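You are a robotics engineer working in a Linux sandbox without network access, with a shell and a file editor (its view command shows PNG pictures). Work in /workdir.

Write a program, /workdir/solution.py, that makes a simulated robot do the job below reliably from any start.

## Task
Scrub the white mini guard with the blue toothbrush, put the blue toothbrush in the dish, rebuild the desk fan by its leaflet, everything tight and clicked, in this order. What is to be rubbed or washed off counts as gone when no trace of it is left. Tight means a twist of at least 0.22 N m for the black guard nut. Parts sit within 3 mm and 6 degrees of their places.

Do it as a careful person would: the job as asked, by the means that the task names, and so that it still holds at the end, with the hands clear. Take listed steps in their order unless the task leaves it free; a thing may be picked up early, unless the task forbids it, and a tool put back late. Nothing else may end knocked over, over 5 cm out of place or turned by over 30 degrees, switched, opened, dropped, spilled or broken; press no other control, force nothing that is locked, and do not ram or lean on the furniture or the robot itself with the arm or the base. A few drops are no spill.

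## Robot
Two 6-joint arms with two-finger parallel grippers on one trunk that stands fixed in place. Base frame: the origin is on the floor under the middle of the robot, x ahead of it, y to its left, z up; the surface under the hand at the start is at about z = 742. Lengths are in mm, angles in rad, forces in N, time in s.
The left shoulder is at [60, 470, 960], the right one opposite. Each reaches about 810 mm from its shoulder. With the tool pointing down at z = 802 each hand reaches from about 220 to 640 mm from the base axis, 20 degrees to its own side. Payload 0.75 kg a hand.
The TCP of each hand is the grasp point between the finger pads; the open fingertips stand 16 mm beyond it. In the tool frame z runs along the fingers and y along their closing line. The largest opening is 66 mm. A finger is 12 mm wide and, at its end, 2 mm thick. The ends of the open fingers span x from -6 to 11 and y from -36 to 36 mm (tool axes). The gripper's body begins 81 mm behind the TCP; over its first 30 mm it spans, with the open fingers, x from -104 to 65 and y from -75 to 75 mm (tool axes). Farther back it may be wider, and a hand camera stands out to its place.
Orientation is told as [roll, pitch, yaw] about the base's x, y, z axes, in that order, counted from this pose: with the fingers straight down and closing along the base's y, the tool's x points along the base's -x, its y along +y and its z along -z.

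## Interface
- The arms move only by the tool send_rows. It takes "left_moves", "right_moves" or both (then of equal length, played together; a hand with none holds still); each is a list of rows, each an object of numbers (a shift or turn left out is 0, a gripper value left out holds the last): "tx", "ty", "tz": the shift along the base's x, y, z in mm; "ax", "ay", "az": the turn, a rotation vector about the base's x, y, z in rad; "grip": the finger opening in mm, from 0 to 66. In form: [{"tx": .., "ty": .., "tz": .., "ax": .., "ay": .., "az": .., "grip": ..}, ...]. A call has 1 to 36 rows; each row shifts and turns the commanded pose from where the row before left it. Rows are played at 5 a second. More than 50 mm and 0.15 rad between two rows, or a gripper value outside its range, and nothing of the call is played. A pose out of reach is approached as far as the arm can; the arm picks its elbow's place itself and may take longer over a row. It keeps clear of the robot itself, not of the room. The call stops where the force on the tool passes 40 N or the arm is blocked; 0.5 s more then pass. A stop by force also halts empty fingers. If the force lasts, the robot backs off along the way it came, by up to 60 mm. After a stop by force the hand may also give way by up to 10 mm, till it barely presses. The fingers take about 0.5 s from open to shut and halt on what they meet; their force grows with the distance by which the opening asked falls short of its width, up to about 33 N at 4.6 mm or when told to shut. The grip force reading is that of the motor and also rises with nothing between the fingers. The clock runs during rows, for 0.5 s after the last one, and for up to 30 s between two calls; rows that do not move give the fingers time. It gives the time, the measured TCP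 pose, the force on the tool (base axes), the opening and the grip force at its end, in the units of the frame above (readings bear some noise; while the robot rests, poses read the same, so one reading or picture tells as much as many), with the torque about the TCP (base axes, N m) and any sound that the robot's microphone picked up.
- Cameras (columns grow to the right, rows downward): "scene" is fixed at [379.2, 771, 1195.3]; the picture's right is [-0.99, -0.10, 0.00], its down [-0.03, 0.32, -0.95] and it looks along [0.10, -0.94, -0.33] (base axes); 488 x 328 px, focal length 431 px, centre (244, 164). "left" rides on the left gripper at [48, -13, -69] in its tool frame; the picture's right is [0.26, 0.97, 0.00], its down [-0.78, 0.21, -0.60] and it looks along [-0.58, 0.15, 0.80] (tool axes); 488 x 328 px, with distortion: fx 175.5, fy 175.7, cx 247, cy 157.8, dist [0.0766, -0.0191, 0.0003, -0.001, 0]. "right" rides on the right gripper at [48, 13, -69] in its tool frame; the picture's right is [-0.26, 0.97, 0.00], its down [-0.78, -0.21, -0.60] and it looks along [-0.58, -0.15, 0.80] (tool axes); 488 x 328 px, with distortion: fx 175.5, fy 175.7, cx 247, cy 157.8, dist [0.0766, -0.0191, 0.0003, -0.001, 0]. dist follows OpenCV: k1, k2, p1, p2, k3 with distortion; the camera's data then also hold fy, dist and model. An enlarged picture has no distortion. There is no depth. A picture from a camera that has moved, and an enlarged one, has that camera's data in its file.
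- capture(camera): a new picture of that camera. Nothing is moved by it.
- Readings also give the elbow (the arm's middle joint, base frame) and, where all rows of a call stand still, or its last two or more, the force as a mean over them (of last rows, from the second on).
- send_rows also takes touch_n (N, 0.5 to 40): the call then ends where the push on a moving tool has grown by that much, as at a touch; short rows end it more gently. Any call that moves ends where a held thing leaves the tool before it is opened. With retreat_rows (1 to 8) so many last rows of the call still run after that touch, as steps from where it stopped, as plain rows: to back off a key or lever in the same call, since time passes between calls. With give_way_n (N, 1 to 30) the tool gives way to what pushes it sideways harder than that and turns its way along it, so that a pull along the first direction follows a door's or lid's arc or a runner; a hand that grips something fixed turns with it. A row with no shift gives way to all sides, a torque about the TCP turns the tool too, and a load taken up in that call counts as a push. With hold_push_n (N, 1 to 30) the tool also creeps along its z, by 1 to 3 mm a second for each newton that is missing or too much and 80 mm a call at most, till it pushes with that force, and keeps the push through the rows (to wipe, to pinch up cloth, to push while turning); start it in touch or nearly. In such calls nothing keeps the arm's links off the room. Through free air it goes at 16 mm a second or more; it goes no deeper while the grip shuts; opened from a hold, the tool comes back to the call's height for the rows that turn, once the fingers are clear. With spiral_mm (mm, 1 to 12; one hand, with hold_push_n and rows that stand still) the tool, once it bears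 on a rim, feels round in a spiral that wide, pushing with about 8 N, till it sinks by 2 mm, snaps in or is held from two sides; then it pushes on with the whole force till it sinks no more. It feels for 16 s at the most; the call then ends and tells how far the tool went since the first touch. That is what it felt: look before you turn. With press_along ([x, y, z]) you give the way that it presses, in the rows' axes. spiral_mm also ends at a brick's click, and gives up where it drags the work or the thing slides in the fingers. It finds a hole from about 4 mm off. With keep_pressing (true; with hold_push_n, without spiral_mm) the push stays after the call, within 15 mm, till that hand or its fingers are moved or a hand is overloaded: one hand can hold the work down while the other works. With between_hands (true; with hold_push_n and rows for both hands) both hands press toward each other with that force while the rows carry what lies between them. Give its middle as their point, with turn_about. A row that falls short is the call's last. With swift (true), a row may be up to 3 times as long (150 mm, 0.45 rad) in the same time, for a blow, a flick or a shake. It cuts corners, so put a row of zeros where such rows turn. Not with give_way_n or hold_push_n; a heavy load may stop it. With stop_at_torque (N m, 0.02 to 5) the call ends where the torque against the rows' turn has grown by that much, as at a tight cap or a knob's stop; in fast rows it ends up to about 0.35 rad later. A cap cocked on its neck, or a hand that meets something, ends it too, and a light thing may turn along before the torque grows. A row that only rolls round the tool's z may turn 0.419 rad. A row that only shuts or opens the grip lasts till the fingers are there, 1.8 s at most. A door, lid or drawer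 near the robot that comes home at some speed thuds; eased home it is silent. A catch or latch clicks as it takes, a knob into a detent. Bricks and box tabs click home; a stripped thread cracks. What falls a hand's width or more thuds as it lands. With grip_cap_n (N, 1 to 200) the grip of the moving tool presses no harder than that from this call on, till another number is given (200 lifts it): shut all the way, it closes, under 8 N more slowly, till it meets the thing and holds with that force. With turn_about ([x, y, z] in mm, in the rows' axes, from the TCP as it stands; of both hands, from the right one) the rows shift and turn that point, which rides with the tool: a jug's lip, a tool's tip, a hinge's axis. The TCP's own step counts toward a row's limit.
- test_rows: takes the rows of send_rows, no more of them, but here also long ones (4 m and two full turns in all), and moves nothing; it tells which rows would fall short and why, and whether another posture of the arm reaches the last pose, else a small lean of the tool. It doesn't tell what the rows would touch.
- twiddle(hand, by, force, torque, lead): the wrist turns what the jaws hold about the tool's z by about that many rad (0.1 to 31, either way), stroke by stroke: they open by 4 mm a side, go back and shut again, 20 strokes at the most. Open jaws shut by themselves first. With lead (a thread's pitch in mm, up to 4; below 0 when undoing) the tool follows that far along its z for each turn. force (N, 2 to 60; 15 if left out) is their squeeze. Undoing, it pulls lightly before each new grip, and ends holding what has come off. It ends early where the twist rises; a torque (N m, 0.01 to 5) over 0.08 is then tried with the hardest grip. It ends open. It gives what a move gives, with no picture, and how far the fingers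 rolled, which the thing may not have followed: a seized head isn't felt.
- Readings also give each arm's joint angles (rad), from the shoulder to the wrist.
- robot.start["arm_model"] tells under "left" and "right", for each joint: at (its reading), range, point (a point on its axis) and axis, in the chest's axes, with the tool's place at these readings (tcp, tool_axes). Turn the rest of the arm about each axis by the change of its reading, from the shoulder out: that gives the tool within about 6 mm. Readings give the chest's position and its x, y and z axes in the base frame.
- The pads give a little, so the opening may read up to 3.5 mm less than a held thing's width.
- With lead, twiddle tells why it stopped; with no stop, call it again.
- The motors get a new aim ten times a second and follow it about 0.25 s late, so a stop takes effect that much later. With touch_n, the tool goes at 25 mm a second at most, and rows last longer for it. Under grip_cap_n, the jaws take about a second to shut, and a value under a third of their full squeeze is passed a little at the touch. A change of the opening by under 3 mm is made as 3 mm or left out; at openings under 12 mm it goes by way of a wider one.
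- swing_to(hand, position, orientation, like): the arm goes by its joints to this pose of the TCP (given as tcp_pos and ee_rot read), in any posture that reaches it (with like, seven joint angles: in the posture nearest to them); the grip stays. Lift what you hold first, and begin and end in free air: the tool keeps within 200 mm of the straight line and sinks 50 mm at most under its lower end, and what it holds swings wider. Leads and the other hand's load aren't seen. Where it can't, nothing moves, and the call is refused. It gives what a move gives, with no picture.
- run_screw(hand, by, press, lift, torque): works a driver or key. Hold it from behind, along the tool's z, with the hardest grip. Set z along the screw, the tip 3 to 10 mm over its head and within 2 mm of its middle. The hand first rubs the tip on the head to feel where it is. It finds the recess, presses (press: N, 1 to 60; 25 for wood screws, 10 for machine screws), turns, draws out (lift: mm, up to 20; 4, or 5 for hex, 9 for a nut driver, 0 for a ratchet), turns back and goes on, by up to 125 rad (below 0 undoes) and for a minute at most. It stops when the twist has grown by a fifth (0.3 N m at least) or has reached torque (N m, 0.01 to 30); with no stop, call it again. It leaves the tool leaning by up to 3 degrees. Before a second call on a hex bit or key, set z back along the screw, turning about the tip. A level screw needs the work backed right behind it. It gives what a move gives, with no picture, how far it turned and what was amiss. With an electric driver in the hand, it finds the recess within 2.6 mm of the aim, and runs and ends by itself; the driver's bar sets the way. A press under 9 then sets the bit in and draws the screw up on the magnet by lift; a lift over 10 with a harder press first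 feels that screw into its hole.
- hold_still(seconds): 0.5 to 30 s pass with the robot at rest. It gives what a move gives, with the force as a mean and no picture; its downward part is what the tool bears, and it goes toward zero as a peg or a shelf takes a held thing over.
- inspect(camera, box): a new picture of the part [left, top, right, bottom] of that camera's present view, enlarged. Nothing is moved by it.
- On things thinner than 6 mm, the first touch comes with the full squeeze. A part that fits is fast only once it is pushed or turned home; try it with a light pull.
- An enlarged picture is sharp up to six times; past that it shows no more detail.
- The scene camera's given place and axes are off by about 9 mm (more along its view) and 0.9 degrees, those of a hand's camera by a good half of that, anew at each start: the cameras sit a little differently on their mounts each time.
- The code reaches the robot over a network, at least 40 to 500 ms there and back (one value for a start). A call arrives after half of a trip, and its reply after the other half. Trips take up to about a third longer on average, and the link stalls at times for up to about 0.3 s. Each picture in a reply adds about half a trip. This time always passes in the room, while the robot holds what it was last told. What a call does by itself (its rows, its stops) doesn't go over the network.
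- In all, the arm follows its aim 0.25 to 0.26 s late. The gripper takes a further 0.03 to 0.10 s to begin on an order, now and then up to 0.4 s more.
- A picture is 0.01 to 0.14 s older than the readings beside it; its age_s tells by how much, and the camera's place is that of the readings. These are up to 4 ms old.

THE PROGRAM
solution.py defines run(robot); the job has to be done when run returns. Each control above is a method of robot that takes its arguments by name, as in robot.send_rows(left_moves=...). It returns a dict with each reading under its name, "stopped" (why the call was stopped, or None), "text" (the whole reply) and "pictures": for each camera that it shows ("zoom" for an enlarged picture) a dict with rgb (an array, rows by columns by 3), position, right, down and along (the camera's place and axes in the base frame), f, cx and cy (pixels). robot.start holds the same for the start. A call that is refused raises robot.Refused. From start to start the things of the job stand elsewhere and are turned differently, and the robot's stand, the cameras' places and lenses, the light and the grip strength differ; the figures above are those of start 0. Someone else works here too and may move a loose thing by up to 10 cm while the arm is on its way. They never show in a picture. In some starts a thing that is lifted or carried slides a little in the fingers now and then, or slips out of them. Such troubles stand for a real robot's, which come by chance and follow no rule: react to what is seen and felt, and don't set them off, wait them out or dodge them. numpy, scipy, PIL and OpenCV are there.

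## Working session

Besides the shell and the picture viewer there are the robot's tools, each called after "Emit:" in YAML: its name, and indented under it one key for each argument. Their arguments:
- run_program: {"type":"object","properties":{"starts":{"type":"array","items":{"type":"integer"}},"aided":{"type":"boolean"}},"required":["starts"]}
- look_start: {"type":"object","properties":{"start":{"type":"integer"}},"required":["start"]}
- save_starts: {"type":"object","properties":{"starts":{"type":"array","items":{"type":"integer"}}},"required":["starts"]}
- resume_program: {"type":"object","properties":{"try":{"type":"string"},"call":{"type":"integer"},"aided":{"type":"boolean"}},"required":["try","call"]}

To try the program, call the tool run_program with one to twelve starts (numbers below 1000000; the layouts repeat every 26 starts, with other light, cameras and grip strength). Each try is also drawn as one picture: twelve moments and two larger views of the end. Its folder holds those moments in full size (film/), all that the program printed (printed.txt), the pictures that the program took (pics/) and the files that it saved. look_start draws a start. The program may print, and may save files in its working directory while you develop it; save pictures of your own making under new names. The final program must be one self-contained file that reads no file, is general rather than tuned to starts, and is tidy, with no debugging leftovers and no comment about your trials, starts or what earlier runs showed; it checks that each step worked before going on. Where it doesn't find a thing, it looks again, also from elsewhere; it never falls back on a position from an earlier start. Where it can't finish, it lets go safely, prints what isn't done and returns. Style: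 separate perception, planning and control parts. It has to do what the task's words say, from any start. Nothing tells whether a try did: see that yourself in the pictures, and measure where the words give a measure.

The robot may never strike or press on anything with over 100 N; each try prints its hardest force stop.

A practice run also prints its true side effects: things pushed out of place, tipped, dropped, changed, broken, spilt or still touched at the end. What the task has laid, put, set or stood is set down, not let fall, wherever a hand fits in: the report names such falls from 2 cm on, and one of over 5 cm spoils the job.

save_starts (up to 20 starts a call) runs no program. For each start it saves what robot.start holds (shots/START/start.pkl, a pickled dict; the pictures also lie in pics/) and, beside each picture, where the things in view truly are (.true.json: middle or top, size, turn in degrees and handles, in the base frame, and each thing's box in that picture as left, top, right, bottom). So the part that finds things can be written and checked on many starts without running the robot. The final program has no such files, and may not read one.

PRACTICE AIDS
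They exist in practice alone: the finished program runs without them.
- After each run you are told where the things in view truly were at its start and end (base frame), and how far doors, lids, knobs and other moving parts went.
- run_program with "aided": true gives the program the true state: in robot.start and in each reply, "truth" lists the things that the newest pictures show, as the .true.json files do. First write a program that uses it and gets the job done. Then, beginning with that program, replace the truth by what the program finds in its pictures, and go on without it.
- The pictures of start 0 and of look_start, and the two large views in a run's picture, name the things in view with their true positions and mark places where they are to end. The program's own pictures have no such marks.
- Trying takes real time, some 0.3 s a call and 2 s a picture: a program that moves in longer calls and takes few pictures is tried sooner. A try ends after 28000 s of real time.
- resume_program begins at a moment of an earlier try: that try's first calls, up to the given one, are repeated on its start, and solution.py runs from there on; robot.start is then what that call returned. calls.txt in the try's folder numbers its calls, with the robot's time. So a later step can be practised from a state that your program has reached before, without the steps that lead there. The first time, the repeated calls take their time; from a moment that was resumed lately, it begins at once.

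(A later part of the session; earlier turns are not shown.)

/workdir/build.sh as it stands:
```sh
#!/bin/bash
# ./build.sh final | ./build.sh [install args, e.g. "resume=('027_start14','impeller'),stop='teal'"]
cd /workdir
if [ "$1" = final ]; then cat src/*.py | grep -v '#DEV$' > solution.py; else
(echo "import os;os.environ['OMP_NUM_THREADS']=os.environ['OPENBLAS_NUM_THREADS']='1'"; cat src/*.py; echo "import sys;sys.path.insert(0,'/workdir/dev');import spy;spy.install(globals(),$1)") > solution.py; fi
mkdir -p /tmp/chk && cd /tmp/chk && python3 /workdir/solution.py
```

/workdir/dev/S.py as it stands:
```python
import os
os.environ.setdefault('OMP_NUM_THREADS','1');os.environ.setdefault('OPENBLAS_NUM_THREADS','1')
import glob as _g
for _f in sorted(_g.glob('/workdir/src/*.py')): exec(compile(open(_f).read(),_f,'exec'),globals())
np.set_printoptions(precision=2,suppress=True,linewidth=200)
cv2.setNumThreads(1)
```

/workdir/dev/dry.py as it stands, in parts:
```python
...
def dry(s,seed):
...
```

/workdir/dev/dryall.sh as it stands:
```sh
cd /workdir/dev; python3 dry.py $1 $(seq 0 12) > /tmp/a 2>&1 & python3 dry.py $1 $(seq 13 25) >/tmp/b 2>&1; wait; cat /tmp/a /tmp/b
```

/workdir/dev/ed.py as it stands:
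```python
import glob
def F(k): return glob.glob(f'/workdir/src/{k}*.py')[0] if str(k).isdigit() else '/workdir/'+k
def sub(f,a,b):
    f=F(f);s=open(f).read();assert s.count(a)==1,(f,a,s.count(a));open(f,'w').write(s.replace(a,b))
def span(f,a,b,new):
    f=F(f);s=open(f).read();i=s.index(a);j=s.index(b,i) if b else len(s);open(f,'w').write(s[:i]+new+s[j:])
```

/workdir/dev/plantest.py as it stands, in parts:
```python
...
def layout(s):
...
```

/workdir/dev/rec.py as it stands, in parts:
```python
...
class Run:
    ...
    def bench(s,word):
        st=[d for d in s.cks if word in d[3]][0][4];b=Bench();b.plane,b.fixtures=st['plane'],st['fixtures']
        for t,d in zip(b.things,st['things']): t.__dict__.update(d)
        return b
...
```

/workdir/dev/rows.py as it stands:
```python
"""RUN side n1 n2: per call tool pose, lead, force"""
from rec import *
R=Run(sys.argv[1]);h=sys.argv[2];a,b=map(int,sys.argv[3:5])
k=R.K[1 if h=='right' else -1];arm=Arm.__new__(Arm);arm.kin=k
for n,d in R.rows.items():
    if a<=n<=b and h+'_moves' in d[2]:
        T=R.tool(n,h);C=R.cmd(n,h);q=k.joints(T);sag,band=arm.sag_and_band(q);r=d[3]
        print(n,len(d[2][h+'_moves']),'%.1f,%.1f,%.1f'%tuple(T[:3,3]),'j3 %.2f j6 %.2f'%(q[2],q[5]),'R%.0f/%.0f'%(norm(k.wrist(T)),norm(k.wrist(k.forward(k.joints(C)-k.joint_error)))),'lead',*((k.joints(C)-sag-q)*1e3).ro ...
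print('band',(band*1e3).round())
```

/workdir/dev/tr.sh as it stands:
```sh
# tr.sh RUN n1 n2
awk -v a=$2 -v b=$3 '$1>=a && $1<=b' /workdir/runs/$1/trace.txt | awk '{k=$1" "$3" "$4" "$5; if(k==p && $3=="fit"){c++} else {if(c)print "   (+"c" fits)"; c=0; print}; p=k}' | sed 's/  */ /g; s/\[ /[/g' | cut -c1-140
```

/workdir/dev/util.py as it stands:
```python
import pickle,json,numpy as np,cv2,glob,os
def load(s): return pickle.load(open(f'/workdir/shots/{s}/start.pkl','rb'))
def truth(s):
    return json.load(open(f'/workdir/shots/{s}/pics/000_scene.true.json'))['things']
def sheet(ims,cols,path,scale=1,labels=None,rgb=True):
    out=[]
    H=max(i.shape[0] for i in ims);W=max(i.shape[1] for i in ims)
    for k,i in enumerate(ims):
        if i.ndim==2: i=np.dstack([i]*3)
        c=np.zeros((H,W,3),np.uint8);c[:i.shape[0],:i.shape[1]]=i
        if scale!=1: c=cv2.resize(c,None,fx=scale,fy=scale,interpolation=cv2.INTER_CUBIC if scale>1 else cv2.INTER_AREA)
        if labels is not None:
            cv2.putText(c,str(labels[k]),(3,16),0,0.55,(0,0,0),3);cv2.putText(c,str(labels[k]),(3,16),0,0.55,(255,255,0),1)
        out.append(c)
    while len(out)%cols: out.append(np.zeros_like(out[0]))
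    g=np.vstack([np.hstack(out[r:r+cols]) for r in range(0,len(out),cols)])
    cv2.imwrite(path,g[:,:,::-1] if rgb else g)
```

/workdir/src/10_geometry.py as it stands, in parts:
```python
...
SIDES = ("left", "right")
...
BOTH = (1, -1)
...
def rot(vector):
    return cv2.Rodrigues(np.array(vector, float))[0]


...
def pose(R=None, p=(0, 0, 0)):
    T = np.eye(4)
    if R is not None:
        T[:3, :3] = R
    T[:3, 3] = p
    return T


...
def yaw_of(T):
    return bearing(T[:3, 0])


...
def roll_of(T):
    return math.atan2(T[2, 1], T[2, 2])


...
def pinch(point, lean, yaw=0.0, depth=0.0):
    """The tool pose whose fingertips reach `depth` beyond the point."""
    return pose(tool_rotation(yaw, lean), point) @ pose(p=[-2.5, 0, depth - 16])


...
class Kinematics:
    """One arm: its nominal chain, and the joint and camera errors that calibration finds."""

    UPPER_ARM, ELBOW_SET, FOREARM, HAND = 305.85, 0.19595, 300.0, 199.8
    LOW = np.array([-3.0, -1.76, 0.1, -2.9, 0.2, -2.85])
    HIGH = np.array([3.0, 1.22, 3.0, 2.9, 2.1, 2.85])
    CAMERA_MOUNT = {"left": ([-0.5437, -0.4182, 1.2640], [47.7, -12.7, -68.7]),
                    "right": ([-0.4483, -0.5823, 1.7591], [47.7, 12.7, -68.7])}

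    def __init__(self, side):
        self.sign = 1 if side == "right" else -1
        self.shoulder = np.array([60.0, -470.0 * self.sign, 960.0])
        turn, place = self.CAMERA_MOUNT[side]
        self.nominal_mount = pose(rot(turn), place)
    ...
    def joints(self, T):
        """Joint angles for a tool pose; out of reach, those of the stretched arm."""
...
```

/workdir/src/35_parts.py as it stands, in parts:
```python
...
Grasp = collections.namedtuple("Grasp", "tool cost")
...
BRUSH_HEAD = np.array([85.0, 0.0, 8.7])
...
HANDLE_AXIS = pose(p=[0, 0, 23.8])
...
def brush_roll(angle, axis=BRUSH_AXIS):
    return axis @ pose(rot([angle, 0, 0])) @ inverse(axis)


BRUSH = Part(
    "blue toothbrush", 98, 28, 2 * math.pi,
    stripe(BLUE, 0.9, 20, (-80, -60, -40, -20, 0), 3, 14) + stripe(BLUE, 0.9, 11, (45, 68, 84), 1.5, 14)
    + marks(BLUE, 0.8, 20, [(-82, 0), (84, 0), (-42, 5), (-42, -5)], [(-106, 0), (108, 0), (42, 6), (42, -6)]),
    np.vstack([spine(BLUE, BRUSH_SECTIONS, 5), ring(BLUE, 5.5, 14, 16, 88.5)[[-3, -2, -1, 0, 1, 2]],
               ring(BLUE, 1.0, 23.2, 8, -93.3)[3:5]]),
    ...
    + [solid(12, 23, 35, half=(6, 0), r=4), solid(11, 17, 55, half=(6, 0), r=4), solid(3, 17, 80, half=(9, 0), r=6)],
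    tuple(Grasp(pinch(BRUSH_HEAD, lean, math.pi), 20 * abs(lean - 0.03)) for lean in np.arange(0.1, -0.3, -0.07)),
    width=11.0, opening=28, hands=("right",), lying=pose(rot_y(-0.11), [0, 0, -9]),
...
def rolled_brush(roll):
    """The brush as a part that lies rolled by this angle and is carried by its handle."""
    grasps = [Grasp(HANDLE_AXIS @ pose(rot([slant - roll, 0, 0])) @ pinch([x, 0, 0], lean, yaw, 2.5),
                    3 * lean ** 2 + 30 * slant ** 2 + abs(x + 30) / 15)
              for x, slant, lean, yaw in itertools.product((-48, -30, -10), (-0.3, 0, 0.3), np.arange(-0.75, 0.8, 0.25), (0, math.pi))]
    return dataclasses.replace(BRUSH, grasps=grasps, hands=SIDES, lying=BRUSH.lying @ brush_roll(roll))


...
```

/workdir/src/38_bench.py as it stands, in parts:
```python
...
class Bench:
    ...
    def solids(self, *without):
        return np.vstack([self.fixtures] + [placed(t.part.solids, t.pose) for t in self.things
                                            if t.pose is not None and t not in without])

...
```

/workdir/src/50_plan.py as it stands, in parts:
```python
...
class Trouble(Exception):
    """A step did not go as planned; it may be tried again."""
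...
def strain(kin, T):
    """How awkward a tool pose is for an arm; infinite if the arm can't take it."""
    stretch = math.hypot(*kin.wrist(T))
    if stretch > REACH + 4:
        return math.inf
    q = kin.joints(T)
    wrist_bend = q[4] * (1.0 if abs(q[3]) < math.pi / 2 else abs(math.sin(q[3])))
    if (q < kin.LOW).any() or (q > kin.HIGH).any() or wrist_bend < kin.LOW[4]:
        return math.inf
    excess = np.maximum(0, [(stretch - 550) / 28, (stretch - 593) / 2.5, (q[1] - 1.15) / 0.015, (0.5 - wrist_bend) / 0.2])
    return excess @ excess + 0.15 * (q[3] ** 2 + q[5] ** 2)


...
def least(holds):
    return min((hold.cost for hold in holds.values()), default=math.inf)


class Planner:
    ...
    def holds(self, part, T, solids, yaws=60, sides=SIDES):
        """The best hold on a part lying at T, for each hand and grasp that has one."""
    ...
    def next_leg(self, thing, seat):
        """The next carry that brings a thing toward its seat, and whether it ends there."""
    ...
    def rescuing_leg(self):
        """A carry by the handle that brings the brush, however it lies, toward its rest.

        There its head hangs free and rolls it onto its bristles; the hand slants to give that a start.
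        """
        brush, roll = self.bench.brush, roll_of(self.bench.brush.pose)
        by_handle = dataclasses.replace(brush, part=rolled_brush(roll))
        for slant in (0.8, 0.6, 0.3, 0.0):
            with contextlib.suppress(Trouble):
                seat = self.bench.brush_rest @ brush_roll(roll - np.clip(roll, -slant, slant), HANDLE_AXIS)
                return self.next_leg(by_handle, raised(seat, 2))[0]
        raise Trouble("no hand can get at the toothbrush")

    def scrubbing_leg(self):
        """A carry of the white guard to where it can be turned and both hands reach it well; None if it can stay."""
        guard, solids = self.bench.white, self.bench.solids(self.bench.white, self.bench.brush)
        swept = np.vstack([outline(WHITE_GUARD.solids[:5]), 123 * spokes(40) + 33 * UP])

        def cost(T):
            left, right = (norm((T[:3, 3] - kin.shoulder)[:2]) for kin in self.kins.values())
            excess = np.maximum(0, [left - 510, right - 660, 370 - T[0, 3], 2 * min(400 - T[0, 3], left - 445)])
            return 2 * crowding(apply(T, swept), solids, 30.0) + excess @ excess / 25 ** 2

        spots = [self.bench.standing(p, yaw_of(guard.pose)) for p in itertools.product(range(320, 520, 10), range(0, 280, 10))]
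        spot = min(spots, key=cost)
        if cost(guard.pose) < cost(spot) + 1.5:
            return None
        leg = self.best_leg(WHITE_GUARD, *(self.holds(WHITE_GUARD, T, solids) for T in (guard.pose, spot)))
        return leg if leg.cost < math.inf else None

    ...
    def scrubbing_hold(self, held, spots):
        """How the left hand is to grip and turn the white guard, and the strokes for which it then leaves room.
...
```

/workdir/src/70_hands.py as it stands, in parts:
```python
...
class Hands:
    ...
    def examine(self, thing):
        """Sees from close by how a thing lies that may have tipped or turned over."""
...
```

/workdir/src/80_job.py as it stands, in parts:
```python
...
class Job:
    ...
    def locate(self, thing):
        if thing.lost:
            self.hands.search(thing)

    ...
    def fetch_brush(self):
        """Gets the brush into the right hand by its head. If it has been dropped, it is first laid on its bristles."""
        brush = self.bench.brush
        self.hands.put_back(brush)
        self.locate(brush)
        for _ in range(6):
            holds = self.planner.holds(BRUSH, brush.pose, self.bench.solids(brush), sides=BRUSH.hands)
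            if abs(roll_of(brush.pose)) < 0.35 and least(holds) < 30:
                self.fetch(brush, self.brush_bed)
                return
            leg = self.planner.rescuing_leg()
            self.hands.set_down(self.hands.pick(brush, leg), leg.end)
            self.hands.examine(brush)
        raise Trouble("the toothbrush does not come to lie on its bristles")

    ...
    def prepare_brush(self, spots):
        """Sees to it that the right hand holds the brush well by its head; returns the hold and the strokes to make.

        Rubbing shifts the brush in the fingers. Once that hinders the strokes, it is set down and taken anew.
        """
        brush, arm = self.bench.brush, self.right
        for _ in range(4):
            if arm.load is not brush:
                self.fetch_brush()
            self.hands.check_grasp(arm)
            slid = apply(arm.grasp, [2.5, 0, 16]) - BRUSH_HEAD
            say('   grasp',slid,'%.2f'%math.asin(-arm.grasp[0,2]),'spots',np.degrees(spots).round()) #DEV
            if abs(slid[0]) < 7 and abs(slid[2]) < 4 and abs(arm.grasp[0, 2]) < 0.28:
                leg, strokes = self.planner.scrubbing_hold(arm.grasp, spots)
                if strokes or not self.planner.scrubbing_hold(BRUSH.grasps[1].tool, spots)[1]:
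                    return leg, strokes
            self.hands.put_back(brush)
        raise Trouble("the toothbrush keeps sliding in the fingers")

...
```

View /workdir/v/a.png

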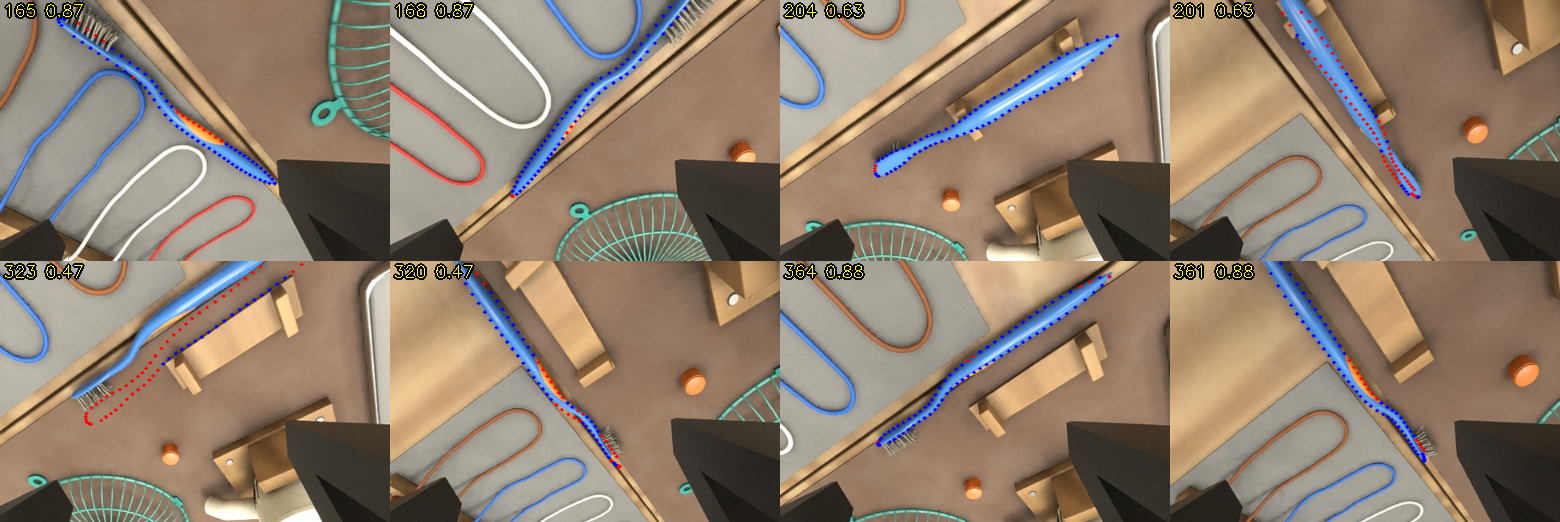

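```bash
cd /workdir/dev && cat > /tmp/e.py <<'E'
from ed import *
span(50,'        brush, roll = self.bench.brush, roll_of','    def scrubbing_leg','''        brush, options = self.bench.brush, []
        roll = round(roll_of(brush.pose) / (math.pi / 2)) * math.pi / 2
        by_handle = dataclasses.replace(brush, part=rolled_brush(roll))
        for way, slant in itertools.product(BOTH if abs(roll) > 3 else [np.sign(roll)], (0.8, 0.6, 0.3) if roll else [0.0]):
            with contextlib.suppress(Trouble):
                seat = self.bench.brush_rest @ pose(p=[0, -6 * way, 2]) @ brush_roll(roll - way * slant, HANDLE_AXIS)
                leg, _ = self.next_leg(by_handle, seat)
                options.append(leg._replace(cost=leg.cost + 100 * max(0.0, 0.4 + abs(roll) / 8 - slant)))
        if not options:
            raise Trouble("no hand can get at the toothbrush")
        return min(options, key=lambda leg: leg.cost)

''')
span(35,'    grasps = [Grasp(HANDLE_AXIS','    return dataclasses.replace','''    grasps = [Grasp(HANDLE_AXIS @ pose(rot([-roll, 0, 0])) @ pinch([x, 0, 0], lean, yaw, 2.5), 3 * lean ** 2 + abs(x + 30) / 15)
              for x, lean, yaw in itertools.product((-48, -30, -10), np.arange(-0.75, 0.8, 0.25), (0, math.pi))]
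''')
sub(80,'''        self.locate(brush)
        for _ in range(6):
''','''        for _ in range(6):
            self.locate(brush)
''')
sub(80,'''            self.hands.examine(brush)
''','''            brush.lost = True
''')
E
python3 - < /tmp/e.py; timeout 570 bash dryall.sh | cut -c1-150
```

```text
Traceback (most recent call last):
  File "/workdir/dev/dry.py", line 55, in <module>
    else: dry(int(a),seed)
          ~~~^^^^^^^^^^^^^
  File "/workdir/dev/dry.py", line 49, in dry
    M.Job.rub,M.Job.persist,M.Hands.pick=rub,per,pick;M.Job.TRIES=1;M.print=lambda x:x.startswith('Try') and log.append(x);t0=time.time();job.run()
                                                                                                                                          ~~~~~~~^^
  File "/workdir/src/80_job.py", line 37, in run
    while to_do and self.persist(*to_do[0]):
                    ~~~~~~~~~~~~^^^^^^^^^^^
  File "/workdir/dev/dry.py", line 47, in per
    def per(j,name,step): r.step=name.split()[0]+name.split()[2][:3];return per0(j,name,step)
                                                                            ~~~~^^^^^^^^^^^^^
  File "/workdir/src/80_job.py", line 47, in persist
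    step()
    ~~~~^^
  File "/workdir/src/80_job.py", line 109, in scrub
    leg, strokes = self.prepare_brush(spots)
                   ~~~~~~~~~~~~~~~~~~^^^^^^^
  File "/workdir/src/80_job.py", line 136, in prepare_brush
    self.fetch_brush()
    ~~~~~~~~~~~~~~~~^^
  File "/workdir/src/80_job.py", line 94, in fetch_brush
    leg = self.planner.rescuing_leg()
  File "/workdir/src/50_plan.py", line 269, in rescuing_leg
    seat = self.bench.brush_rest @ pose(p=[0, -6 * way, 2]) @ brush_roll(roll - way * slant, HANDLE_AXIS)
           ~~~~~~~~~~~~~~~~~~~~~~^~~~~~~~~~~~~~~~~~~~~~~~~~
ValueError: matmul: Input operand 0 does not have enough dimensions (has 0, gufunc core with signature (n?,k),(k,m?)->(n?,m?) requires 1)
13 blR3 wwworR10 orR10 whR0 nuL5 yeL6 teR1 orR2 orR2  910s/13
14 whR0 blR3 wwworR12 orR11 whR0 nuL9 nuR0 yeL14 yeR0 teR2 orR3 orR2  1001s/14
15 whL0 blR3 wwworR10 whR0 nuL5 yeL6 teR1 orR2 orL10 orR2  946s/13
16 blR3 wwwnuR22 orR11 whR0 nuR0 yeL6 teR1 orR2 orR5  899s/12
17 whL0 blR16 wwwwwworL21 orL12 whR0 nuL2 yeL2 teR16 orL20 orR13 orL4  1113s/21
18 blR17 blR2 wwworR10 orR10 whR0 nuL10 nuR0 yeL19 yeR1 teR2 orR3 orR2  1008s/16
19 whL0 blR3 wwwworL17 orR10 whL0 nuL3 yeL4 teR10 orR8 orR2  997s/12
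20 blR3 wwworR19 whR0 nuL4 yeL6 teR1 orL10 orR2 orR2 {'r:motor:clearsma': 3} 922s/13
21 whL0 blR4 wwwworR36 whR0 nuL3 yeL5 teR10 orL17 orR7 orR2  1010s/13
22 whL0 blR9 wwwnuR22 orR10 whR0 nuR0 yeL13 yeR0 teR1 orL10 orR2 orR2  992s/15
23 whL0 blR3 wwwworR15 orR11 whL1 nuL3 yeL3 teR10 orR7 orR3  985s/12
24 whL0 blR4 wwwworL13 whL0 nuL3 yeL5 teR10 orL15 orR7 orR3  1005s/13
25 whL0 blR3 wwwworR15 orR12 whR0 nuL3 yeL5 teR7 orR8 orR3  983s/13
```

```bash
cd /workdir/dev && cat > /tmp/e.py <<'E'
from ed import *
sub(80,'''            holds = self.planner.holds(BRUSH, brush.pose, self.bench.solids(brush), sides=BRUSH.hands)
            if abs(roll_of(brush.pose)) < 0.35 and least(holds) < 30:
''','''            here, on_rest = (least(self.planner.holds(BRUSH, T, self.bench.solids(brush), sides=BRUSH.hands))
                             for T in (brush.pose, self.bench.brush_rest))
            if abs(roll_of(brush.pose)) < 0.35 and here < on_rest + 25:
''')
E
python3 - < /tmp/e.py; cat dry.py | head -56; grep -n "def layout" -A16 plantest.py
```

```text
"""offline dry run with an ideal mock robot: python3 dry.py [seed=N] layouts..."""
import S as M,sys,time
from plantest import *
class Mock:
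    class Refused(Exception): pass
    def __init__(s):
        s.T={h:pose(tool_rotation(0),[300,450*g,1010]) for h,g in zip(SIDES,BOTH)};s.w=dict(left=66,right=66);s.t=0;s.n=0;s.hit={};s.start=dict(s.read(),pictures=load(0)['pictures'])
    def read(s,**k):
        s.t+=.8;s.n+=1;r=dict(stopped=None,time=s.t)
        for h,T in s.T.items(): r.update({h+'_tcp_pos':T[:3,3],h+'_ee_rot':Rotation.from_matrix(T[:3,:3]@TOOL_DOWN).as_euler('xyz'),h+'_gripper_width':s.w[h],h+'_ft_force':np.zeros(3),h+'_moment':[0,0,.4],h+'_joint angles':[0]*7})
        return dict(r,**k)
    def hold_still(s,seconds): return s.read()
    def swing_to(s,**k): return s.read()
    def send_rows(s,stop_at_torque=None,**k):
        names=[];f=sys._getframe()
        while f: names.append(f.f_code.co_name);th=f.f_locals.get('thing') if f.f_code.co_name=='take' else locals().get('th');f=f.f_back
        for h in SIDES:
            a=s.job.hands.arms[h];b=s.job.bench;rows=k.get(h+'_moves',[]);s.t+=.2*len(rows)
            things=[('fix',b.fixtures)]+[(t.part.name.split()[0],placed(t.part.solids,t.pose)) for t in b.things if t is not a.load and not(t is b.brush and s.job.hands.holder(t))]
            for r in rows:
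                s.T[h]=T=nudged(s.T[h],np.array([r.get(x,0) for x in('tx','ty','tz','ax','ay','az')],float))
                if 'grip' in r: s.w[h]=r['grip'] or (th.part.width if th else NUT.width if 'grip_nut' in names else 0)
                q=a.kin.joints(T)
                if norm(a.kin.wrist(T))>605.5 or (q<a.kin.LOW-[.05,.05,.03,.1,.12,.15]).any() or (q>a.kin.HIGH+[0,.005,0,.1,.06,.15]).any(): s.hit[h[0]+':limit:'+s.step+':'+'<'.join(names[5:8])]=tuple(q.round(1).tolist())
                if 'travel' in names:
                    j=a.kin.chain(q)[1]
                    for n,so in things:
                        for tag,g in (('',gaps(apply(T,a.points),so).min()+(9 if n=='fix' and a.load is b.brush else 0)),('arm',gaps(np.linspace(j[2],j[3],12),so).min()-35)):
                            if g<3: key=f'{h[0]}{tag}:{n}:{s.step}';s.hit[key]=min(s.hit.get(key,9),round(g))
        return s.read(stopped='torque' if stop_at_torque else None,heard='snap' if 'press' in names and not any(a.load for a in s.job.hands.arms.values()) else None)
M.Arm.sag_and_band=lambda s,q:(np.zeros(6),np.full(6,1e-6));M.Arm.picture=M.Arm.enlarged=lambda s,*a:None
M.say=lambda *a:0;M.fit_edges=lambda E,T,*a:Fit(raised(T,2.4*(sys._getframe(3).f_code.co_name=='confirm' and E is not NUT.edges)),1.,1.)
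rub0=M.Job.rub;per0=M.Job.persist;pick0=M.Hands.pick
def dry(s,seed):
    r=Mock();job=r.job=M.Job(r);b=layout(s);N=9;dust=np.ones(N);log=[];patch=lambda a:((np.asarray(a)+math.pi/2)%(2*math.pi)/(2*math.pi/N)).astype(int)
    if seed:
        rng=np.random.default_rng(seed*100+s);t=b.things[rng.integers(1,9)]
        for _ in range(300):
            T=b.standing(t.pose[:3,3]+rng.uniform(40,100)*heading(rng.uniform(0,7)),yaw_of(t.pose)+rng.uniform(-.5,.5))
            if gaps(apply(T,outline(t.part.solids)),b.solids(t)).min()>5: t.pose=T;log.append('[%s %s]'%(t.part.name.split()[0],T[:2,3].round()));break
    def bearings():
        for t,u in zip(job.bench.things,b.things): t.pose=u.pose
        job.bench.plane,job.bench.fixtures=b.plane,b.fixtures
        for h,a in job.hands.arms.items(): a.command=r.T[h]
    job.hands.get_bearings=bearings;M.dustiness=lambda *a:dust[patch((np.arange(60)+.5)*math.pi/30)]
    def rub(j,ends,*a): dust[patch(bearing(apply(inverse(j.bench.white.pose)@(ends[0]+ends[1])/2,BRISTLE_TIP)))]=0;rub0(j,ends,*a)
    def per(j,name,step): r.step=name.split()[0]+name.split()[2][:3];return per0(j,name,step)
    def pick(h,t,l): log.append('%s%s%s'%(t.part.name.replace('black','nut')[:2],l.side[0].upper(),'%.0f'%l.cost if l.cost>0 else ''));return pick0(h,t,l)
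    M.Job.rub,M.Job.persist,M.Hands.pick=rub,per,pick;M.Job.TRIES=1;M.print=lambda x:x.startswith('Try') and log.append(x);t0=time.time();job.run()
    print(s,' '.join(log).replace('whL ','w'),r.hit or '','%.0fs/%.0f'%(r.t,time.time()-t0),flush=True)
    return job
seed=0
for a in sys.argv[1:]*(__name__=='__main__'):
    if '=' in a: seed=int(a[5:])
    else: dry(int(a),seed)
3:def layout(s):
4-    T={}
5-    for d in (s,s+26):
6-      for f in glob.glob(f'/workdir/shots/{d}/pics/000_*.true.json'):
7-        for t in json.load(open(f))['things']:
8-            if 'centre' in t and all(norm(np.subtract(t['centre'][:2],o[:2]))>8 for o in T.get(t['name'],[])): T.setdefault(t['name'],[]).append((*t['centre'][:2],math.radians(t.get('yaw',0))))
9-    b=Bench();te=T['teal front guard'][0];d=T.get('dish',[(te[0]-350,te[1]-10,0)])[0];S=lambda t,a=0:b.standing(t,t[2]+a)
10-    b.motor.pose=b.standing([d[0]+120,d[1]+25]);b.dish.pose=b.standing(d,math.pi/2);b.teal.pose=S(te,math.pi/2);b.white.pose=S(T['white mini guard'][0],math.pi/2)
11-    b.brush.pose=S(T['blue toothbrush'][0],math.pi);b.impeller.pose=S(T['yellow impeller'][0]);b.nut.pose=S(T['black guard nut'][0])
12-    for c,t in zip(b.caps,T['orange rim cap']+[(497,-85,0)]): c.pose=S(t)
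13-    b.furnish();return b
14-if __name__=='__main__':
15-  K={h:Kinematics(h) for h in SIDES};PARK={h:pose(tool_rotation(0),[290,-440*K[h].sign,1000]) for h in SIDES}
16-  for s in map(int,sys.argv[1:]):
17-    b=layout(s);P=Planner(b,K);M=raised(b.motor.pose,MOTOR_TOP);t0=time.time();out=[]
18-    def do(t,leg,tag):
19-        k=K[leg.side];g=leg.grasp.tool;pts=np.vstack([hand_points(t.part.width),apply(inverse(g),outline(t.part.solids))])
```

```bash
cd /workdir/dev && sed -i 's/job.bench.plane,job.bench.fixtures=b.plane,b.fixtures/job.bench.plane,job.bench.fixtures,job.bench.brush_rest=b.plane,b.fixtures,b.brush_rest/' dry.py && (python3 dry.py 0 1 2 3 4 5 6 > /tmp/a 2>&1 & python3 dry.py 7 8 9 10 11 12 > /tmp/b 2>&1; wait; cat /tmp/a /tmp/b | cut -c1-220); bash tr.sh 050_start99 236 285 | cut -c1-110 | head -30; grep -n "truly" -r ../runs/050_start99/*.txt | head -2 | cut -c1-100; bash tr.sh 050_start82 560 660 | grep -v "fit\|settle" | cut -c1-120 | tail -22
```

```text
Traceback (most recent call last):
  File "/workdir/dev/dry.py", line 55, in <module>
    else: dry(int(a),seed)
          ~~~^^^^^^^^^^^^^
  File "/workdir/dev/dry.py", line 49, in dry
    M.Job.rub,M.Job.persist,M.Hands.pick=rub,per,pick;M.Job.TRIES=1;M.print=lambda x:x.startswith('Try') and log.append(x);t0=time.time();job.run()
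                                                                                                                                          ~~~~~~~^^
  File "/workdir/src/80_job.py", line 37, in run
    while to_do and self.persist(*to_do[0]):
                    ~~~~~~~~~~~~^^^^^^^^^^^
  File "/workdir/dev/dry.py", line 47, in per
    def per(j,name,step): r.step=name.split()[0]+name.split()[2][:3];return per0(j,name,step)
                                                                            ~~~~^^^^^^^^^^^^^
  File "/workdir/src/80_job.py", line 47, in persist
    step()
    ~~~~^^
  File "/workdir/src/80_job.py", line 110, in scrub
    leg, strokes = self.prepare_brush(spots)
                   ~~~~~~~~~~~~~~~~~~^^^^^^^
  File "/workdir/src/80_job.py", line 137, in prepare_brush
    self.fetch_brush()
    ~~~~~~~~~~~~~~~~^^
  File "/workdir/src/80_job.py", line 89, in fetch_brush
    self.locate(brush)
    ~~~~~~~~~~~^^^^^^^
  File "/workdir/src/80_job.py", line 64, in locate
    self.hands.search(thing)
    ~~~~~~~~~~~~~~~~~^^^^^^^
  File "/workdir/src/70_hands.py", line 157, in search
    found = self.bench.find_again(thing, wide, narrow, centre[:2] + [[-140], [140]])
  File "/workdir/src/38_bench.py", line 79, in find_again
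    mosaic = Mosaic(wide, area[0] - rim, area[1] + rim, self.plane[2] + height, self.behind_motor)
  File "/workdir/src/32_find.py", line 31, in __init__
    sparse_stack = self.stack(self.grid[::4, ::4] + floor * UP)
  File "/workdir/src/32_find.py", line 46, in stack
    return np.array([colours(view) for view in self.views])
                     ~~~~~~~^^^^^^
  File "/workdir/src/32_find.py", line 43, in colours
    seen = view.shows(points) & (unit(view.eye - points)[..., 2] > 0.5) & ~self.hidden(view.eye, points)
           ^^^^^^^^^^
AttributeError: 'NoneType' object has no attribute 'shows'
7 whL0 blR8 wwworR15 orR15 whR0 nuL8 nuR0 yeL37 yeR1 teR12 orR5 orR2  1024s/22
8 whL0 blR3 wwwworR10 orR18 whR0 nuL5 yeL6 teR1 orR2 orR2 {'r:motor:clearsma': 2} 977s/17
9 whL0 blR3 wwwworR16 orR11 whL0 nuL3 yeL5 teR10 orR7 orR2  983s/18
10 whL0 blR17 blR2 wwworR10 whR0 nuL10 nuR0 yeL18 yeR0 teR2 orL10 orR3 orR2  1045s/21
11 whL0 blR3 wwwwnuR22 orR10 whL0 nuR0 yeL6 teR1 orL11 orR2 orR2  1024s/20
12 whL0 blR3 wwwworR17 orL14 whL2 nuL3 yeL4 teR10 orR7 orR3  1006s/18
242 402 fit white look_for_dust 1.00/1.0 at [368.5 138.5 741.9] d 5.6 -1.4 -0.1 /4 2 26
243 402 dust dbcceeddceccdbcecddfcd4332333334443444443444434????dddddfdef
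246 406 fit white look_for_dust 0.96/1.0 at [368.6 138.2 741.8] d 0.1 -0.2 -0.1 /-3 -3 0
247 406 dust ebbedbcdbcabbcddcbdecc533443444444333433344333334dddccdcf???
251 412 fit blue check_grasp 0.23/0.3 at [376.1 -232. 961.8] d 3.1 -3.1 -2.7 /-8 17 -49
 (+1 fits)
251 412 grasp [0.7 0.4 1.3] 0.26 spots [314. 353. 393. 433. 472.]
251 412 pick white mini guard left cost -16 lean 0.43 [368.6 138.2 741.8] -> [368.6 138.2 741.8]
255 418 fit white pick 0.29/0.3 at [363.6 125.8 741.8] d -5.0 -12.4 -0.0 /1 1 4
255 418 !! Trying to scrub the white guard: the white mini guard is not where it was.
255 418 recover
257 421 search
278 442 fit white find 0.98/1.0 at [396.3 223.4 742.3] d 0.1 0.1 0.2 /2 2 -15
278 442 pick white mini guard left cost 1 lean 0.43 [396.3 223.4 742.3] -> [360. 140. 742.1]
283 455 fit white pick 0.96/1.0 at [396.7 223.1 742.3] d 0.4 -0.3 0.1 /1 -1 -1
602 1001 relax tighten_nut [442.6 -49.2 863.1] [6.0, 4.9, 0.6] 0.08
605 1005 !! Trying to tighten the guard nut: the nut is not tight yet.
605 1005 recover
621 1030 relax grip_nut [441.8 -49.6 863. ] [-0.4, 0.7, -2.2] 0.0
624 1037 ** send_rows stopped in row 13 (right hand): the torque grew by the amount asked; the commanded pose is now the
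624 1037 relax run_nut_down [441.7 -48.6 863.3] [-0.9, 1.2, 2.1] -0.15
639 1058 relax grip_nut [442.2 -48.3 866.5] [-3.9, -4.0, -0.6] -0.02
641 1060 relax grip_nut [441.8 -48.7 865.4] [1.6, 1.0, 0.8] 0.0
643 1062 relax grip_nut [441.7 -48.5 863.4] [2.2, 2.0, 1.0] 0.02
647 1066 relax tighten_nut [442.6 -49.7 863. ] [0.7, -1.6, 0.1] 0.42
```

```bash
cd /workdir/dev && cat > /tmp/a.py <<'E'
from plantest import *
K={h:Kinematics(h) for h in SIDES}
for s in (0,5,10,14,18,7,22):
    b=layout(s);P=Planner(b,K);T=b.brush.pose
    print(s,T[:2,3],'%.2f'%yaw_of(T),'%.1f'%least(P.holds(BRUSH,T,b.solids(b.brush),sides=['right'])),K['right'].joints(T@BRUSH.grasps[1].tool).round(2))
E
python3 - < /tmp/a.py; python3 rows.py 050_start82 right 560 603 | cut -c1-130 | awk 'NR<4||NR>14'; bash tr.sh 050_start82 500 602 | grep "\*\*" | cut -c1-150
```

```text
0 [ 476. -334.] 0.09 inf [ 0.28  0.84  1.24  0.01  1.08 -2.95]
5 [ 487. -345.] 0.03 4.0 [ 0.24  0.87  1.2   0.01  1.11 -2.94]
10 [ 491. -348.] 0.02 4.0 [ 0.23  0.88  1.18  0.01  1.12 -2.93]
14 [ 474. -308.] 0.02 1.2 [ 0.31  0.86  1.21  0.01  1.1  -2.85]
18 [ 470. -290.] 0.14 4.0 [ 0.37  0.88  1.18  0.01  1.12 -2.92]
7 [ 520. -301.] 0.03 2.6 [ 0.3   1.05  0.83  0.01  1.29 -2.88]
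22 [ 425. -346.] 0.02 2.6 [ 0.27  0.69  1.56  0.01  0.93 -2.89]
560 1 442.7,-50.5,863.6 j3 0.82 j6 -0.93 R577/577 lead 1 0 -6 3 6 11 F 4 4 0 M 0.05 w 40.2  
561 2 442.6,-50.5,863.6 j3 0.82 j6 -0.86 R576/577 lead 2 0 -7 2 6 10 F 4 5 -1 M 0.04 w 40.2  
562 2 442.6,-50.5,863.6 j3 0.82 j6 -0.79 R577/577 lead 2 0 -7 2 6 7 F 5 4 -1 M 0.05 w 40.2  
574 2 442.2,-50.4,863.4 j3 0.82 j6 0.05 R577/577 lead 0 -1 -6 4 5 6 F 4 5 2 M 0.03 w 40.2  
575 2 442.2,-50.4,863.4 j3 0.82 j6 0.12 R577/577 lead 0 0 -7 4 6 6 F 5 5 3 M 0.06 w 40.2  
576 2 442.0,-50.4,863.4 j3 0.82 j6 0.19 R577/577 lead 0 -1 -6 4 4 10 F 4 3 1 M 0.04 w 40.2  
577 2 442.1,-50.3,863.4 j3 0.82 j6 0.26 R577/577 lead 0 -1 -5 3 4 9 F 4 6 3 M 0.04 w 40.2  
578 2 442.0,-50.4,863.4 j3 0.82 j6 0.33 R577/577 lead 0 -1 -6 4 4 12 F 3 3 0 M 0.04 w 40.2  
579 2 441.8,-50.4,863.4 j3 0.82 j6 0.40 R577/577 lead 0 -1 -6 4 4 11 F 0 0 -3 M 0.07 w 40.2  
580 2 441.8,-50.4,863.4 j3 0.82 j6 0.47 R577/577 lead 0 -1 -5 4 3 7 F 1 2 -6 M -0.01 w 40.2  
581 2 441.8,-50.3,863.4 j3 0.81 j6 0.54 R577/577 lead 0 -4 1 4 -3 8 F 0 0 -2 M 0.03 w 40.2  
582 2 441.9,-50.2,863.4 j3 0.81 j6 0.61 R577/577 lead 0 -3 -1 4 0 6 F 2 2 1 M 0.08 w 40.2  
583 2 442.0,-50.1,863.2 j3 0.82 j6 0.68 R577/577 lead 0 -3 -2 4 2 3 F 2 2 0 M 0.03 w 40.2  
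584 2 441.8,-50.3,863.3 j3 0.81 j6 0.75 R577/577 lead 0 -3 -1 4 -1 6 F 1 1 -4 M 0.01 w 40.2  
585 2 442.0,-50.1,863.3 j3 0.81 j6 0.82 R577/577 lead -1 -3 -1 5 1 5 F 4 4 0 M 0.04 w 40.2  
586 2 441.8,-50.2,863.3 j3 0.81 j6 0.89 R577/577 lead 0 -4 1 3 -2 10 F 0 0 -4 M 0.02 w 40.2  
587 2 441.9,-50.0,863.3 j3 0.81 j6 0.96 R577/577 lead 0 -3 -1 3 1 6 F 4 3 0 M 0.05 w 40.2  
588 2 442.1,-49.9,863.2 j3 0.81 j6 1.03 R577/577 lead 0 -6 3 4 -2 10 F 6 6 2 M 0.02 w 40.2  
589 2 441.8,-50.0,863.3 j3 0.81 j6 1.09 R577/577 lead 0 -5 2 2 -3 13 F 0 0 -5 M 0.06 w 40.2  
590 2 441.9,-49.9,863.3 j3 0.81 j6 1.17 R577/577 lead -1 -5 2 4 -2 6 F 3 4 -1 M 0.04 w 40.2  
591 2 442.0,-49.8,863.3 j3 0.81 j6 1.24 R578/577 lead -1 -7 6 4 -5 4 F 4 3 1 M 0.03 w 40.2  
592 2 442.0,-49.8,863.3 j3 0.81 j6 1.31 R577/577 lead 0 -5 3 3 -2 4 F 4 4 -1 M 0.07 w 40.2  
593 2 442.2,-49.7,863.2 j3 0.81 j6 1.38 R578/577 lead -1 -6 5 5 -3 6 F 5 6 2 M 0.02 w 40.2  
594 2 442.1,-49.7,863.2 j3 0.81 j6 1.45 R578/577 lead 0 -8 8 2 -6 8 F 5 5 0 M 0.06 w 40.2  
595 2 441.9,-49.8,863.2 j3 0.81 j6 1.52 R577/577 lead 0 -6 3 1 -2 9 F 1 2 -7 M 0.09 w 40.2  
596 2 442.2,-49.6,863.2 j3 0.80 j6 1.59 R578/577 lead 0 -10 12 2 -9 8 F 6 5 0 M 0.05 w 40.2  
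597 2 442.0,-49.7,863.2 j3 0.81 j6 1.66 R578/577 lead 0 -7 7 2 -5 12 F -1 -1 -5 M 0.07 w 40.2  
598 2 442.4,-49.3,863.2 j3 0.80 j6 1.73 R578/577 lead 0 -11 13 1 -8 12 F 6 6 1 M 0.02 w 40.2  
599 2 442.1,-49.5,863.2 j3 0.81 j6 1.80 R578/577 lead 0 -9 9 1 -6 8 F 1 1 -6 M 0.04 w 40.2  
600 2 442.3,-49.4,863.2 j3 0.81 j6 1.86 R578/577 lead 1 -9 10 0 -6 13 F 0 1 -2 M 0.06 w 40.2  
601 2 442.3,-49.3,863.2 j3 0.80 j6 1.94 R579/577 lead 1 -14 19 0 -14 6 F -1 -2 -6 M 0.05 w 40.2  
602 2 442.6,-49.2,863.1 j3 0.80 j6 2.01 R578/577 lead 1 -13 16 1 -10 8 F 6 5 1 M 0.08 w 40.2  
603 1 442.4,-49.3,863.1 j3 0.80 j6 2.01 R579/578 lead 0 -1 2 -1 -3 -1 F -1 -1 -2 M 0.0 w 40.2  
band [ 2. 20.  8.  3.  4.  2.]
541 935 ** send_rows stopped in row 9 (right hand): the torque grew by the amount asked; the commanded pose is now the measured one None
```

```bash
cd /workdir/dev && cat > /tmp/a.py <<'E'
from util import *
m=load(0)['arm_model']['right'];print({k:(v if k!='joints' else [j['range'] for j in v]) for k,v in m.items()} if isinstance(m,dict) else m)
E
python3 - < /tmp/a.py | cut -c1-600; grep -h " cal " ../runs/04[6]*/trace.txt ../runs/050*/trace.txt | sed 's/  */ /g' | cut -c1-150
```

```text
{'at': [0.89012, 0.18902, 0.0, 1.34408, 0.00035, 1.62193, 0.8861], 'range': [[-3.05433, 3.05433], [-1.81514, 1.22173], [0.0, 0.0], [0.03491, 3.10669], [-3.05433, 3.05433], [-1.8326, 2.19911], [-3.05433, 3.05433]], 'point': [[60.0, -470.0, -48.1], [60.0, -470.0, 0.0], [60.0, -470.0, 0.0], [132.3, -380.8, 283.5], [258.1, -225.4, 291.0], [321.0, -147.8, 294.8], [320.0, -148.8, 190.1]], 'axis': [[0.0, 0.0, 1.0], [-0.7771, 0.6294, 0.0], [0.0, 0.0, 0.0], [-0.7771, 0.6294, 0.0], [0.6289, 0.7765, 0.0378], [-0.7771, 0.6294, 0.0004], [-0.0087, -0.0101, -0.9999]], 'slides': [False, False, False, False, F
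74 79 cal 0.39 [-5.9 -2.9 -0.6 18.1 3.6 40.4 0.4 -0.9 0.4] [ -6. 1.7 -7.7 13.5 9.7 -31.5 -0.6 1.2 6. ]
74 71 cal 0.44 [ 23.1 3.7 -10.2 -33.8 -3.5 -69.5 5.7 -4.1 2.6] [-12.3 3. -8.1 5.1 50.3 32.3 4.3 1.1 -5.9]
74 79 cal 0.42 [-11.3 1.2 -6.2 31.4 1.2 -43.6 2.2 4.3 -0.7] [ 9. 0.3 -1.9 -26.5 -11.1 -56.3 0.7 1.5 -0.6]
74 67 cal 0.43 [-30.4 -3.3 -5.5 59.5 42.4 -16.3 3.9 0.7 -2.8] [ -4.4 -3. -1.1 41.7 -25.1 -38.4 0.7 3.4 2.4]
74 80 cal 0.35 [ 0.4 -1.2 10.6 -4.3 14.1 -7.9 -6.3 -3.1 6.9] [-10.4 -3.4 10.9 32.6 10.4 -1.6 -8.2 1.2 8.9]
74 72 cal 0.43 [ 7.4 3.3 -7.3 8.6 -20.5 -0.9 -3. -0.3 5.5] [ 11. 4.7 -4.6 -59.4 4.5 -21. 3.2 4.6 -2. ]
76 86 cal 0.39 [-20. 1.8 -2. 53.6 -35. -8.2 -0.5 -3.7 -5.4] [-15.5 3.6 -3.7 42.9 -38.3 4. -7.7 4.3 8.5]
76 103 cal 0.42 [-8. -4. -0.3 18.6 4.3 37.8 -0.4 -1.7 -4.4] [ -4.6 1.4 -8. 13.6 9.8 -35.5 4.3 -1.9 3.8]
76 78 cal 0.40 [ 25.1 4. -11.5 -35.1 -2.6 -61. -2. -3.7 2.2] [-14.7 1.8 -8.4 4.5 50.6 35.2 -12.8 -2. 3.3]
76 93 cal 0.42 [-31. -3.2 -6.5 59.8 43.5 -7.5 3.1 -0.6 -6.7] [ -2.6 -3.7 0.2 41.1 -24.8 -35.3 3.7 1.1 -1.2]
76 70 cal 0.38 [ 3.9 3.9 -1.6 -14.4 -16.6 -64.2 -2.9 1.3 1.4] [ 3.9 3.9 -3. -9.5 -15.3 -14.7 -1.9 3.7 9.1]
76 75 cal 0.38 [ 2.6 -0.1 0.2 -24.3 10.1 -63.9 -1.9 -3.7 -7. ] [ 13.7 4.3 -3.2 -25.2 -18.7 8.3 -1.1 1.5 7.3]
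```

```bash
cd /workdir/dev && cat > /tmp/e.py <<'E'
from ed import *
sub(10,'0.2, -2.85])','0.2, -3.03])');sub(10,'2.1, 2.85])','2.1, 3.03])')
sub(50,'''    q = kin.joints(T)
    wrist_bend''','''    q = kin.joints(T)
    q[5] -= kin.joint_error[5]
    wrist_bend''')
sub(50,'''    excess = np.maximum(0, [(stretch - 550) / 28, (stretch - 593) / 2.5, (q[1] - 1.15) / 0.015, (0.5 - wrist_bend) / 0.2])''',
'''    excess = np.maximum(0, [(stretch - 550) / 28, (stretch - 593) / 2.5, (q[1] - 1.15) / 0.015, (0.5 - wrist_bend) / 0.2,
                            (abs(q[5]) - 2.85) / 0.12])''')
sub(35,'''tuple(Grasp(pinch(BRUSH_HEAD, lean, math.pi), 20 * abs(lean - 0.03)) for lean in np.arange(0.1, -0.3, -0.07)),''',
'''tuple(Grasp(pinch(BRUSH_HEAD, lean, math.pi + skew), 20 * abs(lean - 0.03) + 50 * abs(skew))
          for lean in np.arange(0.1, -0.3, -0.07) for skew in (0, 0.05, -0.05)),''')
sub(80,'BRUSH.grasps[1].tool','min(BRUSH.grasps, key=lambda grasp: grasp.cost).tool')
sub(80,'''                if strokes or not self.planner.scrubbing_hold(min(BRUSH.grasps, key=lambda grasp: grasp.cost).tool, spots)[1]:''','''                if strokes or not self.planner.scrubbing_hold(fresh, spots)[1]:''')
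sub(80,'''        brush, arm = self.bench.brush, self.right
        for _ in range(4):''','''        brush, arm = self.bench.brush, self.right
        fresh = min(BRUSH.grasps, key=lambda grasp: grasp.cost).tool
        for _ in range(4):''')
sub('dev/dry.py','[.05,.05,.03,.1,.12,.15]','[.05,.05,.03,.1,.12,.02]');sub('dev/dry.py','[0,.005,0,.1,.06,.15]','[0,.005,0,.1,.06,.02]')
E
python3 - < /tmp/e.py; timeout 570 bash dryall.sh | cut -c1-200
```

```text
0 blR4 wwworR11 orR10 whR0 nuL10 nuR1 yeL17 yeR0 teR2 orR3 orR2  967s/15
1 whL0 blR3 wwwwworR15 orL11 whR0 nuL4 yeL3 teR10 orR7 orR3  1020s/13
2 whL0 blR3 wwwworR16 orR10 whR1 nuL3 yeL5 teR13 orR7 orR2 {'r:limit:mounttea:travel<fit_on<mount': (0.4, 1.2, 0.6, 0.8, 0.7, 2.0)} 984s/23
3 whL0 blR7 wwworL22 orR11 whL0 nuL2 yeL2 teR16 orL20 orR13 orR3  1008s/24
4 whL0 blR11 wwwwwworL21 whR0 nuL2 yeL1 teR21 teL2 orL20 orR13 orL4  1132s/26
5 blR4 wwwnuR33 orR10 orR11 whR0 nuR0 yeL22 yeR1 teR2 orR3 orR2  960s/13
6 whL0 blR3 wwwworR17 orR11 whR0 nuL3 yeL4 teR7 orR7 orR2  978s/13
7 whL0 blR4 wwworR15 orR15 whR0 nuL8 nuR0 yeL37 yeR1 teR12 orR5 orR2  1028s/20
8 whL0 blR3 wwwworR10 orR18 whR0 nuL5 yeL6 teR1 orR2 orR2 {'r:motor:clearsma': 2} 977s/13
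9 whL0 blR3 wwwworR16 orR11 whL0 nuL3 yeL5 teR10 orR7 orR2  983s/12
10 whL0 blR4 wwworR10 whR0 nuL10 nuR0 yeL18 yeR0 teR2 orL10 orR3 orR2  1007s/13
11 whL0 blR3 wwwwnuR22 orR10 whL0 nuR0 yeL6 teR1 orL11 orR2 orR2  1024s/15
12 whL0 blR3 wwwworR17 orL14 whL2 nuL3 yeL4 teR10 orR7 orR3  1006s/12
13 blR3 wwworR10 orR10 whR0 nuL5 yeL6 teR1 orR2 orR2  910s/14
14 whR0 blR3 wwworR12 orR11 whR0 nuL9 nuR0 yeL14 yeR0 teR2 orR3 orR2  1001s/15
15 whL0 blR3 wwworR10 whR0 nuL5 yeL6 teR1 orR2 orL10 orR2  946s/15
16 blR3 wwwnuR22 orR11 whR0 nuR0 yeL6 teR1 orR2 orR5  899s/14
17 whL0 blR16 wwwwwworL21 orL12 whR0 nuL2 yeL2 teR16 orL20 orR13 orL4  1113s/25
18 blR3 wwworR10 orR10 whR0 nuL10 nuR0 yeL19 yeR1 teR2 orR3 orR2  972s/15
19 whL0 blR3 wwwworL17 orR10 whL0 nuL3 yeL4 teR10 orR8 orR2  997s/12
20 blR3 wwworR19 whR0 nuL4 yeL6 teR1 orL10 orR2 orR2 {'r:motor:clearsma': 3} 922s/14
21 whL0 blR4 wwwworR30 whR0 nuL3 yeL5 teR10 orL17 orR7 orR2  1009s/14
22 whL0 blR3 wwwnuR22 orR10 whR0 nuR0 yeL13 yeR0 teR1 orL10 orR2 orR2  989s/15
23 whL0 blR3 wwwworR15 orR11 whL1 nuL3 yeL3 teR10 orR7 orR3  985s/12
24 whL0 blR4 wwwworL13 whL0 nuL3 yeL5 teR10 orL15 orR7 orR3  1005s/12
25 whL0 blR3 wwwworR15 orR12 whR0 nuL3 yeL5 teR7 orR8 orR3  983s/12
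```

```bash
cd /workdir && ./build.sh "troubles=7"
```

```text
(no output)
```

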